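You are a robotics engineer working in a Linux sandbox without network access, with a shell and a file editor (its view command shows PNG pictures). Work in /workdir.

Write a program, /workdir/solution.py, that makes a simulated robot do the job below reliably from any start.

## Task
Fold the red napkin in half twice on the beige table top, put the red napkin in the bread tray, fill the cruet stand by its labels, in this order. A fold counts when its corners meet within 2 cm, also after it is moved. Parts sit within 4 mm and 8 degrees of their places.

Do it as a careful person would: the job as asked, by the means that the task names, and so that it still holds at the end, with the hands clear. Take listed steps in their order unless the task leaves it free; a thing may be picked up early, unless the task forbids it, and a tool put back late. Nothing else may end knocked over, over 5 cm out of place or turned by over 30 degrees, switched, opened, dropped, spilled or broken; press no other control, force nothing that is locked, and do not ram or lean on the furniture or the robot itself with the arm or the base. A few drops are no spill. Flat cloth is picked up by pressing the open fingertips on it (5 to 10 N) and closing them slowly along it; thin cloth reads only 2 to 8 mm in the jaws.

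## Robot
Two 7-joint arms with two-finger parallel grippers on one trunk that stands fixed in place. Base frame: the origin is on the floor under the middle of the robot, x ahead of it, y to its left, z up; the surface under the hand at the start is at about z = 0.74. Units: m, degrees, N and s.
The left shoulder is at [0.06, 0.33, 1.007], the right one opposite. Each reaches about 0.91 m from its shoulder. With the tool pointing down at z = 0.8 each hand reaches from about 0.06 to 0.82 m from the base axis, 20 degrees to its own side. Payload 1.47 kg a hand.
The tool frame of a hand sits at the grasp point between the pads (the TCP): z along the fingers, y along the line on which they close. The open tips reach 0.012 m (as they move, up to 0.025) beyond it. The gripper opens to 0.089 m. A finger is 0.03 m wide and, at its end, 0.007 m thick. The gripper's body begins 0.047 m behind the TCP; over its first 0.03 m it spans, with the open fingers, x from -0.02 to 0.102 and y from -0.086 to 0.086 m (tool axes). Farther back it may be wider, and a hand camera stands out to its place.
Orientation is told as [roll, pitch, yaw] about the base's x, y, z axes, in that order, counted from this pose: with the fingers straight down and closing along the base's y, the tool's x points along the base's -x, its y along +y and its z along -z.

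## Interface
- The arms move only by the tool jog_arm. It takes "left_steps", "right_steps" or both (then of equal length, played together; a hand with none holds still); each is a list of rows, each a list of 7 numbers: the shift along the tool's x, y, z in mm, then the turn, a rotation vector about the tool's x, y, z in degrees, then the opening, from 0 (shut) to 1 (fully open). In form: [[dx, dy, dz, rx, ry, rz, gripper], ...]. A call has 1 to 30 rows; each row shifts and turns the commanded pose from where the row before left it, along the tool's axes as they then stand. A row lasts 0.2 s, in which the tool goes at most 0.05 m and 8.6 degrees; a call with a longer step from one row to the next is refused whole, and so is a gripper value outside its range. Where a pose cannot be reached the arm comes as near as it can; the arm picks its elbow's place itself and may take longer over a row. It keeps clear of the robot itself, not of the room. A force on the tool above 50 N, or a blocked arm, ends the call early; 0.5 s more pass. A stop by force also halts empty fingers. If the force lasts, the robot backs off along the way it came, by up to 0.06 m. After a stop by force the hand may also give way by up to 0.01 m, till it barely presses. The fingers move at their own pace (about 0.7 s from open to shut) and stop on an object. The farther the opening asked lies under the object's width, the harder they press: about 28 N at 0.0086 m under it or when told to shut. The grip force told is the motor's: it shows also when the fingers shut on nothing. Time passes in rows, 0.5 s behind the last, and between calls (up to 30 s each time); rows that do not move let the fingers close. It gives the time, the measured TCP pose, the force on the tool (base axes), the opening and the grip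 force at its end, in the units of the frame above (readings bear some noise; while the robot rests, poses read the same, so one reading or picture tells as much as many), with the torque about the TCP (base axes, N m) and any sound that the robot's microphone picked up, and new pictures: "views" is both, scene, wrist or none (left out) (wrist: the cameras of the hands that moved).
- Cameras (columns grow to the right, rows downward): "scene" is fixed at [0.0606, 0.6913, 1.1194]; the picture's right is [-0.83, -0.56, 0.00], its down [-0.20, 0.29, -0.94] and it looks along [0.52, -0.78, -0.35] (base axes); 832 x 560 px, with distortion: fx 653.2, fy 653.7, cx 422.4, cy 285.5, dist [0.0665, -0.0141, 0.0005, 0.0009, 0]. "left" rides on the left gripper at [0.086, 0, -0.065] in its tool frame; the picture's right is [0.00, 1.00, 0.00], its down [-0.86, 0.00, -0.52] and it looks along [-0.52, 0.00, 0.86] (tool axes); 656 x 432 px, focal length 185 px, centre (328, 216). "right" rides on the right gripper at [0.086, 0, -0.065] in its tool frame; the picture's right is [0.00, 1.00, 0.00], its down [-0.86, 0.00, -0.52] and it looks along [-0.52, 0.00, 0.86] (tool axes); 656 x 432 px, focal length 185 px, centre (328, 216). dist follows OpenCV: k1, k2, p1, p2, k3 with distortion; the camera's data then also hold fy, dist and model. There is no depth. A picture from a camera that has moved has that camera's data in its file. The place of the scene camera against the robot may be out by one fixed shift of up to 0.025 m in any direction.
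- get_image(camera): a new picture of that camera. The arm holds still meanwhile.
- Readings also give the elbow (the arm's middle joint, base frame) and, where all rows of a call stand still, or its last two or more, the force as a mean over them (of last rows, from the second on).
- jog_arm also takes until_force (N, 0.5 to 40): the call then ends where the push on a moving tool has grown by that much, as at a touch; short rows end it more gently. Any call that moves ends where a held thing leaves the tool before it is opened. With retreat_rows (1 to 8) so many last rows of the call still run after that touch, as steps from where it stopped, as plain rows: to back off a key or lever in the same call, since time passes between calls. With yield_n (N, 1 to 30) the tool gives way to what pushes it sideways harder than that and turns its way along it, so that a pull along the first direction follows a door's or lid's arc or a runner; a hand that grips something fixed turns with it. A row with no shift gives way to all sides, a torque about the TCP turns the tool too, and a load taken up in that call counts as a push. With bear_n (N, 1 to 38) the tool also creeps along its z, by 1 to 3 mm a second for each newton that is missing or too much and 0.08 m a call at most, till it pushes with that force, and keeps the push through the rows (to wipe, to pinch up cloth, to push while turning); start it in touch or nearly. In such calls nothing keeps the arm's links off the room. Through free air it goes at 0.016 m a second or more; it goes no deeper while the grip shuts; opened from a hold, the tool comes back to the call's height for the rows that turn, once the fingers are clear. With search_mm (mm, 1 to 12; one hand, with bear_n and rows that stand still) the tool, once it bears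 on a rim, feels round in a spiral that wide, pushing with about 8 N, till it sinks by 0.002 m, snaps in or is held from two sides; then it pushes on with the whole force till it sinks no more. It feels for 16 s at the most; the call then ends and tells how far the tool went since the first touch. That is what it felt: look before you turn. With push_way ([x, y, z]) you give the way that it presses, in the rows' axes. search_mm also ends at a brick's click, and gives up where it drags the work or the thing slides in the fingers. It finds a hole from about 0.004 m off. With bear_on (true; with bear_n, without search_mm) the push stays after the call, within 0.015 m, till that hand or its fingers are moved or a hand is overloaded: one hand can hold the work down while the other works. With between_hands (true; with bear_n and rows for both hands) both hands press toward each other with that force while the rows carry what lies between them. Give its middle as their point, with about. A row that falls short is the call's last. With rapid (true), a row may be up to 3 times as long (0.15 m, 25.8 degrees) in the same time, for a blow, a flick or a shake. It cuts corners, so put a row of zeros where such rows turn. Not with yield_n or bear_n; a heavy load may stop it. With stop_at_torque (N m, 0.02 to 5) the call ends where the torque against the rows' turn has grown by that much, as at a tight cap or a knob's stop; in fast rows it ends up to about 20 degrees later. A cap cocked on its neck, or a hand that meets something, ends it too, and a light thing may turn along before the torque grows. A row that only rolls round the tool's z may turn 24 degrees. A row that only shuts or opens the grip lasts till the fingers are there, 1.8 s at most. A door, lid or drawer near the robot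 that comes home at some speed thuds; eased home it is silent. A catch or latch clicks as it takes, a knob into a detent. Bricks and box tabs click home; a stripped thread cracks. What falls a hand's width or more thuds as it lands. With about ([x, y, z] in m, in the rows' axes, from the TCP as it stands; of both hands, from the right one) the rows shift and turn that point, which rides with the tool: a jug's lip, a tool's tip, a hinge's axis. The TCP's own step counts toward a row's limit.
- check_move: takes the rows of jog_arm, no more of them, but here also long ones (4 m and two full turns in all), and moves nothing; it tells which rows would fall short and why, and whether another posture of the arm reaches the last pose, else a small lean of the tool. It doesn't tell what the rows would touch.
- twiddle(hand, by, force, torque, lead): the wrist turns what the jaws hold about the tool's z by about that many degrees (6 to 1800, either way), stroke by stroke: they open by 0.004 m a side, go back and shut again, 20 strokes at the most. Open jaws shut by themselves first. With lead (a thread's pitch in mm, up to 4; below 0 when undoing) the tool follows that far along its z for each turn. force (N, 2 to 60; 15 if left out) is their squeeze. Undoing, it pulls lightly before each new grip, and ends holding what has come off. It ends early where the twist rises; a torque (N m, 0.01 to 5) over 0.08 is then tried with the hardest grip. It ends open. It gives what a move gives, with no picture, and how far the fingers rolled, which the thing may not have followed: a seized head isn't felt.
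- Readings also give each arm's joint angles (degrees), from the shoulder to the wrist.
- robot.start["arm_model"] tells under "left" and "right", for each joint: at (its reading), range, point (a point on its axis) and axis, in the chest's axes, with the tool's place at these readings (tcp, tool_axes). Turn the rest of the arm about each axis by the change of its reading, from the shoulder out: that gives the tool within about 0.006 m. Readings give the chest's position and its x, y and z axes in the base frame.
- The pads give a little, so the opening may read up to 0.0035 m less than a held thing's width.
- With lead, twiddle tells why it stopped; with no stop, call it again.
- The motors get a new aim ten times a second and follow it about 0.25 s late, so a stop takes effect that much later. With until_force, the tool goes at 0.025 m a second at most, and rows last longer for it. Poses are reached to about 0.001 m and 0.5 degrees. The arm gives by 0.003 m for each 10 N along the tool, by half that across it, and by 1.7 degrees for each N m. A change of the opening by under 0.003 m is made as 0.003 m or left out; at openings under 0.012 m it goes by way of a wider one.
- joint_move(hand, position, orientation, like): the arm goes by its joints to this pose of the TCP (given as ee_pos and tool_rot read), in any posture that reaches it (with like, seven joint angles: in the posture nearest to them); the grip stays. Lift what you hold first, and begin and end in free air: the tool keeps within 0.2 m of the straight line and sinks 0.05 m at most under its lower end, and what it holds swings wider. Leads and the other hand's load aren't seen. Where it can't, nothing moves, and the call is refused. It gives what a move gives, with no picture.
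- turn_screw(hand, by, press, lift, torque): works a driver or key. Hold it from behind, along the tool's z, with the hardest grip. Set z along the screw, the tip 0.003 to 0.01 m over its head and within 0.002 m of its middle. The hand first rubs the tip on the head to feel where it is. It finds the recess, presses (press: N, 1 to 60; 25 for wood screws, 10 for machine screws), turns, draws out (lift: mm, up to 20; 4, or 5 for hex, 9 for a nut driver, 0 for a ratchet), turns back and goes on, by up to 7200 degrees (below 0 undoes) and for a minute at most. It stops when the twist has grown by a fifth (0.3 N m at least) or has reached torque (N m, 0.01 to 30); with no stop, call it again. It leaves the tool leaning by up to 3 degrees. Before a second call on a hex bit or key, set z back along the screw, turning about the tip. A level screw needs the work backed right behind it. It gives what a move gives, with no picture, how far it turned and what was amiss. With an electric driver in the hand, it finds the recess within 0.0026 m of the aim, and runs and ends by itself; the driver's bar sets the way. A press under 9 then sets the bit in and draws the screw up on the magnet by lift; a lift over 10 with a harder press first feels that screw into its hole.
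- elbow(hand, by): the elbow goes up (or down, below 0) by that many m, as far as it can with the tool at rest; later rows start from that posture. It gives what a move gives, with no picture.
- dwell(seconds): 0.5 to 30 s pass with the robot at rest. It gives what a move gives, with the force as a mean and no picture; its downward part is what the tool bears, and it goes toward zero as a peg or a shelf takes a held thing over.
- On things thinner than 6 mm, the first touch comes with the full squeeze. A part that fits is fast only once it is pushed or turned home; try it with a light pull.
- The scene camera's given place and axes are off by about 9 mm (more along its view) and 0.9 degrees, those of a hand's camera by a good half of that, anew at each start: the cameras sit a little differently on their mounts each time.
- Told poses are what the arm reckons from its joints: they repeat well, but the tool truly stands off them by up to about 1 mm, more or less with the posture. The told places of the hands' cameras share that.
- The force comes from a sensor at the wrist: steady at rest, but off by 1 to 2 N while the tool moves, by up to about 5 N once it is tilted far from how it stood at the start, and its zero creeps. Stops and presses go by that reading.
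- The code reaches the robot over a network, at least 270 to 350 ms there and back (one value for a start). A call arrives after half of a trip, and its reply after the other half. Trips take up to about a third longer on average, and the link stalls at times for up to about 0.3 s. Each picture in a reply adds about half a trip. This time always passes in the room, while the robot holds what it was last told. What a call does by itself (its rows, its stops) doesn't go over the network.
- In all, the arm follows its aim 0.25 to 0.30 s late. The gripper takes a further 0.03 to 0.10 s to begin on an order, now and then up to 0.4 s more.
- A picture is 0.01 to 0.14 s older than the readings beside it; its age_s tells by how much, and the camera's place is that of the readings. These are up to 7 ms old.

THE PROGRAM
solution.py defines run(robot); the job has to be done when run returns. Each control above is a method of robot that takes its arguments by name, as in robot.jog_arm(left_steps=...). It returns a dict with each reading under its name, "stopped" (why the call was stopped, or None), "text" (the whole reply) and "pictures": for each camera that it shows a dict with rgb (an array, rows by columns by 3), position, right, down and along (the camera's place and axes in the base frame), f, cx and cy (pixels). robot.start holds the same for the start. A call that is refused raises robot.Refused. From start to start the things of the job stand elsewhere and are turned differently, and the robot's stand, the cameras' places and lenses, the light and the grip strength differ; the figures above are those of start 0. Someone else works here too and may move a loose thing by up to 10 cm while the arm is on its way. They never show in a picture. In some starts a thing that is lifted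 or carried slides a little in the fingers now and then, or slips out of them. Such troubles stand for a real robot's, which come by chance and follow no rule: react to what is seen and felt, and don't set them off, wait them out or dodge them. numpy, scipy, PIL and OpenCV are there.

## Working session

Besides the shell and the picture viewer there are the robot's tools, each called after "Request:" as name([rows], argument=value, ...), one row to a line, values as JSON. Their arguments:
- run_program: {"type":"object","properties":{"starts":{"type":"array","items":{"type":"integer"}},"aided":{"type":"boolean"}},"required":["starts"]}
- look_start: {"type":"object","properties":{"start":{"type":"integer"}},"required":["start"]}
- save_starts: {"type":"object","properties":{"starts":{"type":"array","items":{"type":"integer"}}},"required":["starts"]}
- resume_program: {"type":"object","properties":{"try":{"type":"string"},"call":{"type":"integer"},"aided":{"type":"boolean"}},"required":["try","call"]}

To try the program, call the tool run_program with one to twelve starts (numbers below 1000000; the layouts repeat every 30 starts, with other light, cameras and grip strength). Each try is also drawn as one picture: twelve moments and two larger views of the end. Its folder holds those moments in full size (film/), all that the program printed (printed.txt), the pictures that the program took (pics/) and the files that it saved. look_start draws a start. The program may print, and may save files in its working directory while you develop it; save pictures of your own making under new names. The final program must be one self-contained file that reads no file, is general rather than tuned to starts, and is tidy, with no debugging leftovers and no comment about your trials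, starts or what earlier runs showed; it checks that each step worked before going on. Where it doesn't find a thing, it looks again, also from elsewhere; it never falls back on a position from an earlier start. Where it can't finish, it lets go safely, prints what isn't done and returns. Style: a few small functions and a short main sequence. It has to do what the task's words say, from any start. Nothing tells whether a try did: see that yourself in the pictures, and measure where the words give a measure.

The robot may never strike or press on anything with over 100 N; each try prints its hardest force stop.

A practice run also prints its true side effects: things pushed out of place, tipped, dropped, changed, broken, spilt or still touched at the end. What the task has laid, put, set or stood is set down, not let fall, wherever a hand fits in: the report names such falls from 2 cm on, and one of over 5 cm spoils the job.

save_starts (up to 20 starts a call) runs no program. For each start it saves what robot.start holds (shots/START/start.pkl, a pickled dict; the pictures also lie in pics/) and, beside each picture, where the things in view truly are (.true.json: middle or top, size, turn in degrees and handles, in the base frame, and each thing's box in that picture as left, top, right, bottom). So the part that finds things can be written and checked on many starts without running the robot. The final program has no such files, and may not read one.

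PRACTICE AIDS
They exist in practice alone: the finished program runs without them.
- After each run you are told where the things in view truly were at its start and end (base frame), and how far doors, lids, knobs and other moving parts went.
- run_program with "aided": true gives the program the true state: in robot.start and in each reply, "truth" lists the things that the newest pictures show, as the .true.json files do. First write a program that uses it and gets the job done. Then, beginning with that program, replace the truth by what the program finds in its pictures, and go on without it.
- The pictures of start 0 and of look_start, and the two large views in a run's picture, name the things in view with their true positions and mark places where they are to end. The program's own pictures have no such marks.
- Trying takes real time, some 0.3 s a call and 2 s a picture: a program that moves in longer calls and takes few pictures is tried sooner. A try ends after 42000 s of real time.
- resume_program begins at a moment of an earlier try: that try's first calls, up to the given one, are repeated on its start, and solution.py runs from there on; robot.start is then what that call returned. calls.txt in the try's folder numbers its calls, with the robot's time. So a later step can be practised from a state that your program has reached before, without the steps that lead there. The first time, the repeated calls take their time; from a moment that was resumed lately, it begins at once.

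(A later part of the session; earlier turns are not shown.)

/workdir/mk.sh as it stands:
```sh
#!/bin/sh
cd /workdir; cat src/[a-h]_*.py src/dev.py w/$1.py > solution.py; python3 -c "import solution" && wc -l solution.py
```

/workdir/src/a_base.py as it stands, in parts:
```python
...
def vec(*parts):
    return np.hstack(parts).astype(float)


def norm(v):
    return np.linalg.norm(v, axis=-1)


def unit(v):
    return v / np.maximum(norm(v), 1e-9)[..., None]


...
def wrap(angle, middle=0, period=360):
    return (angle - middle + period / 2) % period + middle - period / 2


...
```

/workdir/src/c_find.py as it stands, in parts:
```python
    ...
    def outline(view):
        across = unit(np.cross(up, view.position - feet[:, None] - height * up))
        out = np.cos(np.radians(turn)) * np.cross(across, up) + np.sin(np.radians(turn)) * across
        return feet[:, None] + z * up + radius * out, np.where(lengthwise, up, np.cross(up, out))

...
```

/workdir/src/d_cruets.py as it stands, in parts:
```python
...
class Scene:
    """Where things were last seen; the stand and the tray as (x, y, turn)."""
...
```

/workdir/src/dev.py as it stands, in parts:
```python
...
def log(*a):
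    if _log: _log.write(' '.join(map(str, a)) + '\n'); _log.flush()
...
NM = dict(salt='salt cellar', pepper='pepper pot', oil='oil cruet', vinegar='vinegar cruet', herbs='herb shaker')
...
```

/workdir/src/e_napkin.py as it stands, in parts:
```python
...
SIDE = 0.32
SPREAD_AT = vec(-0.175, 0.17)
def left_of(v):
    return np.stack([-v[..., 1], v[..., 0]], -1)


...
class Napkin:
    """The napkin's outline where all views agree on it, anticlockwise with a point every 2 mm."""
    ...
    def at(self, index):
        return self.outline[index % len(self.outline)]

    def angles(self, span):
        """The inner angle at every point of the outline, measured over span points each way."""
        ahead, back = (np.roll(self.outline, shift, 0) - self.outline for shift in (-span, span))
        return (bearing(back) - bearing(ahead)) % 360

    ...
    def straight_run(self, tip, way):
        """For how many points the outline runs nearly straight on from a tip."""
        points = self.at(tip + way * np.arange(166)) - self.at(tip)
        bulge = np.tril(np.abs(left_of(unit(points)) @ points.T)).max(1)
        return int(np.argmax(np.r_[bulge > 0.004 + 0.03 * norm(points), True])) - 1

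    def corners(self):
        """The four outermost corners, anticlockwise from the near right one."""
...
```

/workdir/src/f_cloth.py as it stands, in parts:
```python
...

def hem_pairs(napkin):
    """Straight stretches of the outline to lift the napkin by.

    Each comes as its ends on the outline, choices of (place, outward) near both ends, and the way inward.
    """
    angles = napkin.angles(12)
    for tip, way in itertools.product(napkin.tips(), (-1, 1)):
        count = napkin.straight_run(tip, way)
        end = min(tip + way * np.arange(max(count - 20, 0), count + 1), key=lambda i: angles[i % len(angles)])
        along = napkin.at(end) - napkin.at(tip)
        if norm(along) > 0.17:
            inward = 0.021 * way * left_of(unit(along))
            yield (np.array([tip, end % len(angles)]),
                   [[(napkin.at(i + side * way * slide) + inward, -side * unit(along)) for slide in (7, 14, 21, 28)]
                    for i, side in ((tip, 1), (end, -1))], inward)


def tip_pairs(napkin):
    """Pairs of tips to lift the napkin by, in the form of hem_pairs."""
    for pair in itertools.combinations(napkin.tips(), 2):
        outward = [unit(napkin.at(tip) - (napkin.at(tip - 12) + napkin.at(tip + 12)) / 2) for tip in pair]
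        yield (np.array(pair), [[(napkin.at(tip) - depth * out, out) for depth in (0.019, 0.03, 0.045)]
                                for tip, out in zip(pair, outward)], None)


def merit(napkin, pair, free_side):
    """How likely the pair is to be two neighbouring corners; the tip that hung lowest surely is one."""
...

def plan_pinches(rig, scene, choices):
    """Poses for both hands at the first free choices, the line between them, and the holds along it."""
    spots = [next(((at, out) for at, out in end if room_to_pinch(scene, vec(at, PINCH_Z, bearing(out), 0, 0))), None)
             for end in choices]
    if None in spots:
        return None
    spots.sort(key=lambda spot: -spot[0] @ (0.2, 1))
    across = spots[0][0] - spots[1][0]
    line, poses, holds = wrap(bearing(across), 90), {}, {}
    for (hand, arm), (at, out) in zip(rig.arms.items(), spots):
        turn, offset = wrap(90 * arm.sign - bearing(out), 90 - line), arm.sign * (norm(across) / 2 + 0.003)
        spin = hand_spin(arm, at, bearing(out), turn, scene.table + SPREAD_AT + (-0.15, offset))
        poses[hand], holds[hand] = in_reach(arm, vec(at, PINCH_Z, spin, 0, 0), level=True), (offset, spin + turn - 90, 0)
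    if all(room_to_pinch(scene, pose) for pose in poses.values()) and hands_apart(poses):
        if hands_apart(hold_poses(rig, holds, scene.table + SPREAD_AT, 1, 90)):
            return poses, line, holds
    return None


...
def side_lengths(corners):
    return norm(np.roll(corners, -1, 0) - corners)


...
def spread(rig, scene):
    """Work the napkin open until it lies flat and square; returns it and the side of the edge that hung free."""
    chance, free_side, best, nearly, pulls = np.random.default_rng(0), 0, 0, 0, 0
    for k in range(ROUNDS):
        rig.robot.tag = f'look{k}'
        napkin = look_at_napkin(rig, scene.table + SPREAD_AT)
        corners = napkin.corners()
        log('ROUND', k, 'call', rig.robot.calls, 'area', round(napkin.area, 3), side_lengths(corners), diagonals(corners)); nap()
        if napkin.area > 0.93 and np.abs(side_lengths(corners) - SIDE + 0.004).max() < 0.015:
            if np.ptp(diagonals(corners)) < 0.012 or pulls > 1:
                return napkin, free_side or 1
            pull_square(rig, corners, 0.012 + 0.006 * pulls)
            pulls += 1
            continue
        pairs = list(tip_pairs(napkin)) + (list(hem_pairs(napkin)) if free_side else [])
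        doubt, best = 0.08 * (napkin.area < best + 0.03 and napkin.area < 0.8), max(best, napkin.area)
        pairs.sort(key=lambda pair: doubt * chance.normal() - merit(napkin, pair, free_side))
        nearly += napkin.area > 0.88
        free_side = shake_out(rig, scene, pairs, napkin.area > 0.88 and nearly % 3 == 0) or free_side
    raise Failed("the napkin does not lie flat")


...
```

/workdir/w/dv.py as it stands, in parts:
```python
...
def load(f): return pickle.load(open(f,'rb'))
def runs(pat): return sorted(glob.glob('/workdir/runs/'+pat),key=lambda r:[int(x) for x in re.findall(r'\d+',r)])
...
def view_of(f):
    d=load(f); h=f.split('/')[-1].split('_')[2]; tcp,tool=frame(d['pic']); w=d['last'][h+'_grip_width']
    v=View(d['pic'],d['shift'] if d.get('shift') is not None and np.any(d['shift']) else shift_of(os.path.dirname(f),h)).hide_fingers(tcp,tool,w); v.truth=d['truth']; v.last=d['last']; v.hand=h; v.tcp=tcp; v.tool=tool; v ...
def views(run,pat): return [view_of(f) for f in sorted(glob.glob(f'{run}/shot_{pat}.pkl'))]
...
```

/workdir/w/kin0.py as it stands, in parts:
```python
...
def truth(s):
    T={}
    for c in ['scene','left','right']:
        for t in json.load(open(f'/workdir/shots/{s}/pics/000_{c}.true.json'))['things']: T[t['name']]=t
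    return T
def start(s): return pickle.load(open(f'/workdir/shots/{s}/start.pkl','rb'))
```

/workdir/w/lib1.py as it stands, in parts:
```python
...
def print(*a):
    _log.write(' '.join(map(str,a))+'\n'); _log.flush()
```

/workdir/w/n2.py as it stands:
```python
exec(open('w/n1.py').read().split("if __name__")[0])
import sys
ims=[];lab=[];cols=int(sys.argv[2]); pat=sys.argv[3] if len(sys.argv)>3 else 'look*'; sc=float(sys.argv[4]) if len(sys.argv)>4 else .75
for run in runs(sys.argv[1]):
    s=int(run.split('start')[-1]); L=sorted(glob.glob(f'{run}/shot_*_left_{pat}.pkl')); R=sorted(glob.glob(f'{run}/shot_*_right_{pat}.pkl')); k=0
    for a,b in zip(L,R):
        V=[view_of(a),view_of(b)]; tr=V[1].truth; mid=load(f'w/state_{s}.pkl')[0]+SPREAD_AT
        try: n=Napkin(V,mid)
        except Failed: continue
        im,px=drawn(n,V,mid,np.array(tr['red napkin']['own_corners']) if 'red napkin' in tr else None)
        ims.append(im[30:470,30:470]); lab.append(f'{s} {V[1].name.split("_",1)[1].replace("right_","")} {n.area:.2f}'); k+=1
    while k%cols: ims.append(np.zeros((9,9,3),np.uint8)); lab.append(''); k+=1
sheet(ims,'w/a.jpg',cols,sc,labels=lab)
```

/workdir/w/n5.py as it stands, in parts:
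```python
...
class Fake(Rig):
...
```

```bash
cd /workdir && cat > w/n6.py <<'P'
exec(open('w/n5.py').read().split("if __name__")[0])
st=load('shots/0/start.pkl'); rig=Fake(st)
for run in runs(sys.argv[1]):
    s=int(run.split('start')[-1]); T=load(f'w/state_{s}.pkl')[0]; out=[]
    sides=[0]; 
    for k,(a,b) in enumerate(zip(sorted(glob.glob(f'{run}/shot_*_left_look[0-9]*.pkl')),sorted(glob.glob(f'{run}/shot_*_right_look[0-9]*.pkl')))):
        V=[view_of(a),view_of(b)]; tr=V[1].truth; n=Napkin(V,T+SPREAD_AT); C=np.array(tr['red napkin']['own_corners'])[:,:2]
        t=tr['bread tray']; sc=Scene(T,vec(T+(.061,.03),0),vec(t['centre'][:2],wrap(t['yaw'],0,90)),{m:vec(tr[NM[m]]['centre'][:2]) for m in NM if NM[m] in tr})
        laid=sorted(f for f in glob.glob(f'{run}/shot_*_left_laid.pkl') if f<a)
        fs=0 if not laid else -np.sign(load(laid[-1])['last']['left_ee_pos'][0]-T[0]-SPREAD_AT[0])
        pairs=list(tip_pairs(n))+(list(hem_pairs(n)) if fs else []); pairs.sort(key=lambda p:-merit(n,p,fs))
        for i,p in enumerate(pairs):
            if plan_pinches(rig,sc,p[1]): break
        else: out.append('none'); continue
        d=norm(n.at(p[0])[:,None]-C); out.append(f"{n.area:.2f} {'H' if p[2] is not None else 'T'}{i} "+'-'.join(f'{j}({100*d[m,j]:.0f})' for m,j in enumerate(d.argmin(1))))
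    print(s,' | '.join(out))
P
python3 w/n6.py '012*'
```

```text
8 0.20 T0 2(10)-3(3) | 0.43 H0 1(1)-2(1) | 0.96 H0 0(2)-3(1) | 0.94 H0 2(1)-1(1) | 0.94 H0 3(0)-0(1) | 0.92 H0 2(1)-1(1)
15 0.20 T0 2(1)-0(3) | 0.34 H0 1(1)-2(8) | 0.78 H0 0(1)-1(2) | 0.93 H0 3(1)-2(1) | 0.97 H0 2(1)-1(0) | 0.98 H0 0(1)-3(1)
19 0.22 T0 2(1)-0(1) | 0.35 T0 2(1)-1(1) | 0.35 T1 2(1)-0(1) | 0.37 T0 1(0)-0(1) | 0.37 T0 2(2)-1(0) | 0.71 H0 0(0)-1(7)
38 0.21 T0 2(10)-0(3) | 0.37 H0 1(0)-2(2) | 0.79 H0 0(0)-1(1) | 1.02 H0 3(1)-2(0)
45 0.21 T1 2(9)-0(2) | 0.49 H0 2(1)-1(1) | 0.98 H0 3(1)-0(1)
49 0.22 T0 2(1)-0(1) | 0.30 T0 1(0)-0(0) | 0.34 T0 2(0)-1(1) | 0.25 T0 2(1)-1(1) | 0.18 T0 2(1)-0(0) | 0.27 T0 2(1)-0(1)
```

```bash
cd /workdir && python3 - <<'P'
exec(open('w/n5.py').read().split("if __name__")[0])
for s,ks in ((8,(2,3,4)),(15,(3,4))):
  run=f'runs/012_start{s}'; T=load(f'w/state_{s}.pkl')[0]
  for k in ks:
    V=views(run,f'*_look{k}'); n=Napkin(V,T+SPREAD_AT); C=np.array(V[1].truth['red napkin']['own_corners'])[:,:2]
    c=n.corners(); print(s,k,'sides',side_lengths(c),'true',norm(C-np.roll(C,1,0)),'cornererr',(norm(c[:,None]-C).min(1)*1000).round())
    print('   ',[(norm(n.at(p[0])[:,None]-C).argmin(1).tolist(),round(float(norm(np.diff(n.at(p[0]),axis=0))[0]),3),n.angles(12)[p[0]].round().tolist()) for p in hem_pairs(n)])
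P
```

```text
8 2 sides [0.286 0.323 0.309 0.322] true [0.315 0.321 0.325 0.294] cornererr [14.  8.  5. 12.]
    [([3, 2], 0.212, [133.0, 150.0]), ([1, 0], 0.296, [116.0, 105.0]), ([0, 1], 0.296, [105.0, 116.0]), ([0, 3], 0.315, [105.0, 133.0])]
8 3 sides [0.292 0.328 0.305 0.322] true [0.307 0.314 0.329 0.296] cornererr [18.  8.  6.  8.]
    [([3, 0], 0.315, [128.0, 83.0]), ([2, 3], 0.287, [93.0, 128.0]), ([2, 1], 0.32, [93.0, 111.0]), ([1, 2], 0.32, [111.0, 93.0]), ([0, 3], 0.315, [83.0, 128.0])]
8 4 sides [0.309 0.321 0.3   0.322] true [0.314 0.316 0.319 0.312] cornererr [ 6.  8. 11.  7.]
    [([3, 0], 0.313, [125.0, 100.0]), ([2, 1], 0.27, [97.0, 173.0]), ([1, 2], 0.268, [110.0, 170.0]), ([0, 1], 0.296, [100.0, 110.0]), ([0, 3], 0.313, [100.0, 125.0])]
15 3 sides [0.317 0.314 0.29  0.321] true [0.321 0.302 0.307 0.328] cornererr [ 5.  4. 11. 19.]
    [([0, 1], 0.296, [82.0, 157.0]), ([0, 3], 0.312, [82.0, 108.0]), ([3, 0], 0.312, [108.0, 82.0]), ([3, 2], 0.312, [108.0, 91.0]), ([2, 3], 0.312, [91.0, 108.0]), ([2, 1], 0.292, [91.0, 85.0])]
15 4 sides [0.301 0.315 0.308 0.323] true [0.272 0.314 0.312 0.318] cornererr [29.  2.  3.  5.]
    [([0, 1], 0.23, [97.0, 174.0]), ([0, 3], 0.293, [97.0, 97.0]), ([3, 2], 0.307, [96.0, 98.0]), ([2, 3], 0.307, [98.0, 96.0]), ([2, 1], 0.309, [98.0, 90.0]), ([1, 2], 0.309, [90.0, 98.0]), ([1, 0], 0.233, [90.0, 167.0])]
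```

```bash
cd /workdir && python3 - <<'P'
f='src/f_cloth.py'; s=open(f).read()
a=s.index('def hem_pairs'); b=s.index('def plan_pinches')
s=s[:a]+'''def hem_spots(napkin, first, last, way):
    """Choices of (place, outward) for pinching near both ends of a straight stretch of outline, and the way inward."""
    along = unit(napkin.at(last) - napkin.at(first))
    inward = 0.021 * way * left_of(along)
    return [[(napkin.at(end + side * way * slide) + inward, -side * along) for slide in (7, 14, 21, 28)]
            for end, side in ((first, 1), (last, -1))], inward


def lifting_pairs(napkin, free_side):
    """Pairs of places that may be neighbouring corners, as (merit, choices, inward or None).

    What hung lowest, towards free_side, is the surest.
    """
    angles, free = napkin.angles(12), free_side * (napkin.outline - napkin.outline.mean(0))[:, 0]
    for pair in map(list, itertools.combinations(napkin.tips(), 2)):
        tips = napkin.outline[pair]
        outward = [unit(napkin.at(tip) - (napkin.at(tip - 12) + napkin.at(tip + 12)) / 2) for tip in pair]
        merit = 1.5 * min(norm(tips[0] - tips[1]), SIDE) + 2 * free[pair].max() - 0.0015 * np.maximum(angles[pair] - 90, 0).sum()
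        yield (merit - (napkin.area > 0.7),
               [[(tip - depth * out, out) for depth in (0.019, 0.03, 0.045)] for tip, out in zip(tips, outward)], None)
    for tip, way in itertools.product(napkin.tips(), (-1, 1) if free_side else ()):
        count = napkin.straight_run(tip, way)
        pair = [tip, min((tip + way * np.arange(max(count - 20, 0), count + 1)) % len(angles), key=lambda i: angles[i])]
        length, blunt = norm(napkin.at(pair[0]) - napkin.at(pair[1])), np.minimum(np.abs(angles[pair] - 90), 60)
        if length > 0.17:
            yield (0.3 + 1.5 * length + np.sort(free[pair]) @ (0.3, 2) - blunt @ (0.002, 0.001), *hem_spots(napkin, *pair, way))
    if napkin.area > 0.85:
        ends, lengths = norm(napkin.corners()[:, None] - napkin.outline).argmin(1), side_lengths(napkin.corners())
        for side in range(4):
            pair = ends[[side, side - 3]]
            yield (2 + 6 * (lengths[side] - lengths[side - 2]) + np.sort(free[pair]) @ (0.15, 0.5), *hem_spots(napkin, *pair, 1))


'''+s[b:]
s=s.replace('''        pairs = list(tip_pairs(napkin)) + (list(hem_pairs(napkin)) if free_side else [])
''','')
s=s.replace('''        pairs.sort(key=lambda pair: doubt * chance.normal() - merit(napkin, pair, free_side))
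''','''        pairs = sorted(lifting_pairs(napkin, free_side), key=lambda pair: doubt * chance.normal() - pair[0])
''')
open(f,'w').write(s)
s=open('w/n6.py').read()
s=s.replace("pairs=list(tip_pairs(n))+(list(hem_pairs(n)) if fs else []); pairs.sort(key=lambda p:-merit(n,p,fs))","pairs=sorted(lifting_pairs(n,fs),key=lambda p:-p[0])").replace("d=norm(n.at(p[0])[:,None]-C)","d=norm(np.array([e[0][0] for e in p[1]])[:,None]-C)")
open('w/n6.py','w').write(s)
P
python3 w/n6.py '012*'; ./mk.sh x2
```

```text
8 0.20 T0 2(9)-3(1) | 0.43 H0 1(3)-2(3) | 0.96 H0 1(3)-0(4) | 0.94 H0 2(3)-1(3) | 0.94 H0 3(1)-2(3) | 0.92 H0 2(3)-1(3)
15 0.20 T0 2(3)-3(2) | 0.34 H0 1(3)-2(9) | 0.78 H0 0(3)-1(3) | 0.93 H0 0(3)-3(3) | 0.97 H0 1(2)-0(1) | 0.98 H0 0(3)-3(3)
19 0.22 T0 2(3)-0(2) | 0.35 T0 2(3)-1(3) | 0.35 T1 2(3)-0(2) | 0.37 T0 1(2)-0(2) | 0.37 T0 2(4)-1(2) | 0.71 H0 0(3)-1(6)
38 0.21 T0 2(9)-3(2) | 0.37 H0 1(3)-2(5) | 0.79 H0 0(3)-1(3) | 1.02 H0 3(3)-2(3)
45 0.21 T1 2(8)-3(3) | 0.49 H0 2(3)-1(3) | 0.98 H0 3(3)-2(3)
49 0.22 T0 2(3)-0(2) | 0.30 T0 1(2)-0(2) | 0.34 T0 2(2)-1(2) | 0.25 T0 2(3)-3(2) | 0.18 T0 2(2)-0(2) | 0.27 T0 2(3)-0(3)
912 solution.py
```

Request:
run_program(starts=[79,109,75,105,68,98], aided=true)

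```text
start 79: the program ran to its end; ended at 196 s after 86 calls; force stops 0; side effects: none; picture: runs/018_start79/film.png
truly, at the start (base frame, m): red napkin middle [0.511, 0.116, 0.758], its own corners [[0.42, 0.214, 0.748], [0.493, 0.136, 0.741], [0.626, 0.076, 0.741], [0.464, 0.164, 0.783]], 23% lying open; beige table top top [0.61, -0.05, 0.74], turned -90.0 degrees; set basket top [0.39, -0.221, 0.744], turned -79.0 degrees; salt cellar middle [0.583, -0.351, 0.771], turned 50.0 degrees; pepper pot middle [0.57, -0.226, 0.771], turned 49.0 degrees; oil cruet middle [0.64, -0.311, 0.787], turned 97.0 degrees; vinegar cruet middle [0.652, -0.246, 0.787], turned 121.0 degrees; herb shaker middle [0.739, 0.066, 0.771], turned 113.0 degrees; bread tray middle [0.39, -0.221, 0.757], turned -79.0 degrees; cruet stand middle [0.662, -0.02, 0.752], turned -90.0 degrees
truly, at the end (base frame, m): red napkin middle [0.392, -0.227, 0.754], its own corners [[0.432, -0.122, 0.752], [0.417, -0.137, 0.752], [0.457, -0.168, 0.752], [0.447, -0.129, 0.745]], 23% lying open; beige table top top [0.61, -0.05, 0.74], turned -90.0 degrees; set basket top [0.39, -0.221, 0.744], turned -79.0 degrees; salt cellar middle [0.583, -0.351, 0.771], turned 50.0 degrees; pepper pot middle [0.57, -0.226, 0.771], turned 49.0 degrees; oil cruet middle [0.64, -0.311, 0.787], turned 97.0 degrees; vinegar cruet middle [0.652, -0.246, 0.787], turned 121.0 degrees; herb shaker middle [0.739, 0.066, 0.771], turned 113.0 degrees; bread tray middle [0.39, -0.221, 0.757], turned -79.0 degrees; cruet stand middle [0.662, -0.02, 0.752], turned -90.0 degrees
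truly, parts that move: dough mixer guard turns from 0 (shut) to 80 (open) degrees: 0 at the start, 0 to 0 on the way, 0 at the end; dough mixer speed dial turns from 0 (shut) to 120 (open) degrees: 0 at the start, 0 to 0 on the way, 0 at the end

start 109: the program ran to its end; ended at 228 s after 89 calls; force stops 0; side effects: none; picture: runs/018_start109/film.png
truly, at the start (base frame, m): red napkin middle [0.511, 0.116, 0.758], its own corners [[0.42, 0.214, 0.748], [0.493, 0.136, 0.741], [0.626, 0.076, 0.741], [0.464, 0.164, 0.783]], 23% lying open; beige table top top [0.61, -0.05, 0.74], turned -90.0 degrees; set basket top [0.39, -0.221, 0.744], turned -79.0 degrees; salt cellar middle [0.583, -0.351, 0.771], turned 50.0 degrees; pepper pot middle [0.57, -0.226, 0.771], turned 49.0 degrees; oil cruet middle [0.64, -0.311, 0.787], turned 97.0 degrees; vinegar cruet middle [0.652, -0.246, 0.787], turned 121.0 degrees; herb shaker middle [0.739, 0.066, 0.771], turned 113.0 degrees; bread tray middle [0.39, -0.221, 0.757], turned -79.0 degrees; cruet stand middle [0.662, -0.02, 0.752], turned -90.0 degrees
truly, at the end (base frame, m): red napkin middle [0.381, -0.233, 0.753], its own corners [[0.424, -0.128, 0.755], [0.46, -0.15, 0.745], [0.459, -0.167, 0.745], [0.417, -0.137, 0.745]], 25% lying open; beige table top top [0.61, -0.05, 0.74], turned -90.0 degrees; set basket top [0.39, -0.221, 0.744], turned -79.0 degrees; salt cellar middle [0.583, -0.351, 0.771], turned 50.0 degrees; pepper pot middle [0.57, -0.226, 0.771], turned 49.0 degrees; oil cruet middle [0.64, -0.311, 0.787], turned 97.0 degrees; vinegar cruet middle [0.652, -0.246, 0.787], turned 121.0 degrees; herb shaker middle [0.739, 0.066, 0.771], turned 113.0 degrees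; bread tray middle [0.39, -0.221, 0.757], turned -79.0 degrees; cruet stand middle [0.662, -0.02, 0.752], turned -90.0 degrees
truly, parts that move: dough mixer guard turns from 0 (shut) to 80 (open) degrees: 0 at the start, 0 to 0 on the way, 0 at the end; dough mixer speed dial turns from 0 (shut) to 120 (open) degrees: 0 at the start, 0 to 0 on the way, 0 at the end

start 75: the program ran to its end; ended at 295 s after 106 calls; force stops 0; side effects: none; picture: runs/018_start75/film.png
truly, at the start (base frame, m): red napkin middle [0.494, 0.176, 0.758], its own corners [[0.4, 0.266, 0.759], [0.472, 0.192, 0.741], [0.584, 0.122, 0.741], [0.462, 0.236, 0.772]], 22% lying open; beige table top top [0.66, 0.05, 0.74], turned -90.0 degrees; set basket top [0.427, -0.15, 0.744], turned -93.0 degrees; salt cellar middle [0.652, -0.237, 0.771], turned -123.0 degrees; pepper pot middle [0.619, -0.003, 0.771], turned 119.0 degrees; oil cruet middle [0.724, -0.211, 0.787], turned -72.0 degrees; vinegar cruet middle [0.668, -0.09, 0.787], turned 39.0 degrees; herb shaker middle [0.733, 0.26, 0.771], turned 95.0 degrees; drinks fridge door middle [0.43, -0.638, 0.956], turned to 0.0 degrees (shut 0.0, open 112.0); drink can middle [0.619, -0.64, 0.852], turned -90.0 degrees; drink can middle [0.62, -0.548, 0.852], turned -92.0 degrees; drink can middle [0.617, -0.46, 0.852], turned -91.0 degrees; drink can middle [0.699, -0.55, 0.852], turned -92.0 degrees; drink can middle [0.7, -0.642, 0.852], turned -92.0 degrees; drink can middle [0.698, -0.459, 0.852], turned -90.0 degrees
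truly, at the end (base frame, m): red napkin middle [0.487, 0.216, 0.742], its own corners [[0.645, 0.043, 0.744], [0.647, 0.373, 0.75], [0.356, 0.39, 0.741], [0.364, 0.063, 0.741]], 90% lying open; beige table top top [0.66, 0.05, 0.74], turned -90.0 degrees; salt cellar middle [0.652, -0.237, 0.771], turned -123.0 degrees; pepper pot middle [0.619, -0.003, 0.771], turned 119.0 degrees; oil cruet middle [0.724, -0.211, 0.787], turned -72.0 degrees; vinegar cruet middle [0.668, -0.09, 0.787], turned 39.0 degrees; herb shaker middle [0.733, 0.26, 0.771], turned 95.0 degrees; bread tray middle [0.427, -0.15, 0.757], turned -93.0 degrees; dough mixer guard middle [0.55, 0.553, 0.583], turned to 0.0 degrees (shut 0.0, open 80.0); cruet stand middle [0.712, 0.08, 0.752], turned -90.0 degrees; dough mixer speed dial middle [0.638, 0.606, 0.68], turned to 0.0 degrees (shut 0.0, open 120.0)
truly, parts that move: drinks fridge door turns from 0 (shut) to 112 (open) degrees: 0 at the start, 0 to 0 on the way, 0 at the end; dough mixer guard turns from 0 (shut) to 80 (open) degrees: 0 at the start, 0 to 0 on the way, 0 at the end; dough mixer speed dial turns from 0 (shut) to 120 (open) degrees: 0 at the start, 0 to 0 on the way, 0 at the end

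start 105: the program ran to its end; ended at 339 s after 116 calls; force stops 0; side effects: none; picture: runs/018_start105/film.png
truly, at the start (base frame, m): red napkin middle [0.494, 0.176, 0.758], its own corners [[0.4, 0.266, 0.759], [0.472, 0.192, 0.741], [0.584, 0.123, 0.741], [0.462, 0.236, 0.772]], 22% lying open; beige table top top [0.66, 0.05, 0.74], turned -90.0 degrees; set basket top [0.427, -0.15, 0.744], turned -93.0 degrees; salt cellar middle [0.653, -0.237, 0.771], turned -123.0 degrees; pepper pot middle [0.619, -0.002, 0.771], turned 119.0 degrees; oil cruet middle [0.724, -0.211, 0.787], turned -72.0 degrees; vinegar cruet middle [0.668, -0.09, 0.787], turned 39.0 degrees; herb shaker middle [0.733, 0.26, 0.771], turned 95.0 degrees; drinks fridge door middle [0.43, -0.637, 0.956], turned to 0.0 degrees (shut 0.0, open 112.0); drink can middle [0.619, -0.639, 0.852], turned -90.0 degrees; drink can middle [0.62, -0.548, 0.852], turned -92.0 degrees; drink can middle [0.618, -0.46, 0.852], turned -91.0 degrees; drink can middle [0.699, -0.55, 0.852], turned -92.0 degrees; drink can middle [0.7, -0.641, 0.852], turned -92.0 degrees; cruet stand middle [0.712, 0.08, 0.752], turned -90.0 degrees; drink can middle [0.698, -0.459, 0.852], turned -90.0 degrees
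truly, at the end (base frame, m): red napkin middle [0.499, 0.232, 0.743], its own corners [[0.373, 0.403, 0.747], [0.655, 0.373, 0.741], [0.637, 0.07, 0.754], [0.329, 0.088, 0.741]], 87% lying open; beige table top top [0.66, 0.05, 0.74], turned -90.0 degrees; set basket top [0.427, -0.15, 0.744], turned -93.0 degrees; salt cellar middle [0.653, -0.237, 0.771], turned -123.0 degrees; pepper pot middle [0.621, -0.007, 0.771], turned 116.0 degrees; oil cruet middle [0.724, -0.211, 0.787], turned -72.0 degrees; vinegar cruet middle [0.668, -0.09, 0.787], turned 39.0 degrees; herb shaker middle [0.733, 0.26, 0.771], turned 95.0 degrees; cruet stand middle [0.712, 0.08, 0.752], turned -90.0 degrees; cruet set leaflet middle [0.915, 0.066, 0.873], turned -90.0 degrees; dough mixer speed dial middle [0.638, 0.607, 0.68], turned to 0.0 degrees (shut 0.0, open 120.0); bread tray middle [0.427, -0.15, 0.757], turned -93.0 degrees; dough mixer guard middle [0.55, 0.553, 0.583], turned to 0.0 degrees (shut 0.0, open 80.0)
truly, parts that move: drinks fridge door turns from 0 (shut) to 112 (open) degrees: 0 at the start, 0 to 0 on the way, 0 at the end; dough mixer guard turns from 0 (shut) to 80 (open) degrees: 0 at the start, 0 to 0 on the way, 0 at the end; dough mixer speed dial turns from 0 (shut) to 120 (open) degrees: 0 at the start, 0 to 0 on the way, 0 at the end

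start 68: the program ran to its end; ended at 231 s after 89 calls; force stops 1, the hardest at 56 N; side effects: none; picture: runs/018_start68/film.png
truly, at the start (base frame, m): red napkin middle [0.452, 0.065, 0.76], its own corners [[0.389, 0.176, 0.745], [0.433, 0.081, 0.74], [0.526, 0.013, 0.741], [0.428, 0.127, 0.794]], 22% lying open; beige table top top [0.66, -0.05, 0.74], turned -90.0 degrees; set basket top [0.44, -0.25, 0.744], turned -90.0 degrees; salt cellar middle [0.601, -0.137, 0.771], turned -137.0 degrees; pepper pot middle [0.712, -0.348, 0.771], turned 23.0 degrees; oil cruet middle [0.783, -0.368, 0.787], turned -87.0 degrees; vinegar cruet middle [0.735, -0.198, 0.787], turned 29.0 degrees; herb shaker middle [0.675, 0.195, 0.771], turned 3.0 degrees; bread tray middle [0.44, -0.25, 0.757], turned -90.0 degrees
truly, at the end (base frame, m): red napkin middle [0.494, 0.123, 0.742], its own corners [[0.638, -0.054, 0.741], [0.323, -0.035, 0.742], [0.34, 0.301, 0.742], [0.662, 0.279, 0.741]], 96% lying open; beige table top top [0.66, -0.05, 0.74], turned -90.0 degrees; set basket top [0.44, -0.25, 0.744], turned -90.0 degrees; salt cellar middle [0.601, -0.137, 0.771], turned -137.0 degrees; pepper pot middle [0.712, -0.348, 0.771], turned 23.0 degrees; oil cruet middle [0.783, -0.368, 0.787], turned -87.0 degrees; vinegar cruet middle [0.735, -0.198, 0.787], turned 29.0 degrees; herb shaker middle [0.675, 0.195, 0.771], turned 3.0 degrees; cruet stand middle [0.712, -0.02, 0.752], turned -90.0 degrees; bread tray middle [0.44, -0.25, 0.757], turned -90.0 degrees
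truly, parts that move: dough mixer guard turns from 0 (shut) to 80 (open) degrees: 0 at the start, 0 to 0 on the way, 0 at the end; dough mixer speed dial turns from 0 (shut) to 120 (open) degrees: 0 at the start, 0 to 0 on the way, 0 at the end

start 98: the program ran to its end; ended at 223 s after 90 calls; force stops 0; side effects: none; picture: runs/018_start98/film.png
truly, at the start (base frame, m): red napkin middle [0.452, 0.065, 0.76], its own corners [[0.389, 0.176, 0.745], [0.433, 0.081, 0.74], [0.526, 0.013, 0.741], [0.428, 0.127, 0.794]], 22% lying open; beige table top top [0.66, -0.05, 0.74], turned -90.0 degrees; set basket top [0.44, -0.25, 0.744], turned -90.0 degrees; salt cellar middle [0.601, -0.137, 0.771], turned -137.0 degrees; pepper pot middle [0.712, -0.348, 0.771], turned 23.0 degrees; oil cruet middle [0.783, -0.368, 0.787], turned -87.0 degrees; vinegar cruet middle [0.735, -0.198, 0.787], turned 29.0 degrees; herb shaker middle [0.675, 0.195, 0.771], turned 3.0 degrees; drinks fridge door middle [0.43, -0.737, 0.956], turned to 0.0 degrees (shut 0.0, open 112.0); drink can middle [0.62, -0.648, 0.852], turned -92.0 degrees; drink can middle [0.618, -0.56, 0.852], turned -91.0 degrees; drink can middle [0.619, -0.739, 0.852], turned -90.0 degrees; cruet stand middle [0.712, -0.02, 0.752], turned -90.0 degrees; drink can middle [0.698, -0.559, 0.852], turned -90.0 degrees; drink can middle [0.7, -0.741, 0.852], turned -92.0 degrees
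truly, at the end (base frame, m): red napkin middle [0.447, -0.208, 0.756], its own corners [[0.359, -0.184, 0.746], [0.45, -0.105, 0.758], [0.48, -0.076, 0.741], [0.358, -0.147, 0.745]], 32% lying open; beige table top top [0.66, -0.05, 0.74], turned -90.0 degrees; set basket top [0.44, -0.25, 0.744], turned -90.0 degrees; salt cellar middle [0.601, -0.137, 0.771], turned -137.0 degrees; pepper pot middle [0.712, -0.348, 0.771], turned 23.0 degrees; oil cruet middle [0.783, -0.368, 0.787], turned -87.0 degrees; vinegar cruet middle [0.735, -0.198, 0.787], turned 29.0 degrees; herb shaker middle [0.675, 0.195, 0.771], turned 3.0 degrees; bread tray middle [0.44, -0.25, 0.757], turned -90.0 degrees; cruet stand middle [0.712, -0.02, 0.752], turned -90.0 degrees
truly, parts that move: drinks fridge door turns from 0 (shut) to 112 (open) degrees: 0 at the start, 0 to 0 on the way, 0 at the end; dough mixer guard turns from 0 (shut) to 80 (open) degrees: 0 at the start, 0 to 0 on the way, 0 at the end; dough mixer speed dial turns from 0 (shut) to 120 (open) degrees: 0 at the start, 0 to 0 on the way, 0 at the end
```

```bash
cd /workdir; cat > w/sum.py <<'P'
import sys,re,glob
for run in sorted(glob.glob('/workdir/runs/'+sys.argv[1]),key=lambda r:[int(x) for x in re.findall(r'\d+',r)]):
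    out=[];w=[]
    for l in open(run+'/log.txt'):
        if l.startswith('ROUND'):
            p=l.split(); out.append(f"\n R{p[1]} #{p[3]} a{p[5]}")
        elif l.startswith('pair'): p=l.split(); out.append(('H' if p[1]=='True' else 'T')+('flip' if p[2]=='True' else ''))
        elif ' pinched ' in l: out.append('w%.0f'%(1e4*float(l.split()[-1])))
        elif 'NAP' in l and 'mm' in l:
            m=[int(x) for x in re.findall(r'\d+',l.split('mm')[1])]; tag=l.split()[1]; tag='' if tag.startswith('[') else tag
            if tag in ('pinched',): continue
            if m[0]>250 and tag in ('','pull'): out.append(f'{tag}[{m[0]} {m[3]} d{m[4]}/{m[5]}]')
            elif m[1]<70 and m[2]>200: out.append(f'{tag}[{m[0]} {m[1]}]')
            elif m[5]<140: out.append(f'{tag}<{m[0]} {m[1]} {m[5]}>')
        elif 'STOP' in l and 'as much as was asked' not in l: out.append('STOP:'+l.split('STOP')[1][10:80].strip())
        elif l.startswith(('SHORT','REFUSED','Failed','solution.Failed')) or 'Error' in l or 'Failed:' in l: out.append(l.strip()[:70])
    print(run.split('/')[-1],' '.join(out).replace('\n ',' |' if len(sys.argv)>2 else '\n '))
P
python3 w/sum.py '018*'; python3 w/n2.py '018*' 8 'look*' 0.5
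```

```text
018_start68 
 R0 #10 a0.211 T w28 w21 
 R1 #24 a0.371 H w21 w16 
 R2 #36 a0.814 H w21 w21 
 R3 #48 a0.994 [317 326 d444/465] w21 w0 STOP:n row 1 (right hand): the force on the tool passed its limit at 56 N ( 
 R4 #56 a0.971 [291 332 d439/456] H w21 w21 
 R5 #68 a1.006 [267 328 d416/463] H w21 w21 
 R6 #80 a0.994 [322 335 d461/464] w0 w21 
 RF1 #89 a1.028 [316 336 d462/463]
018_start75 
 R0 #11 a0.208 T w16 w19 
 R1 #25 a0.59 H w19 w19 
 R2 #37 a0.912 [278 323 d433/444] H w19 w19 
 R3 #49 a0.984 [289 322 d433/446] H w19 w12 
 R4 #61 a0.941 [289 329 d443/450] Hflip w19 w19 
 R5 #73 a0.918 H w16 w16 
 R6 #85 a0.852 H w19 w24 
 R7 #97 a0.927 [271 328 d425/429] H w16 w19 <run_path>.Failed: the napkin does not lie flatTraceback (most recent call last):
  File "/workdir/w/sum.py", line 8, in <module>
    elif ' pinched ' in l: out.append('w%.0f'%(1e4*float(l.split()[-1])))
                                                   ~~~~~^^^^^^^^^^^^^^^
ValueError: could not convert string to float: '303]'
```

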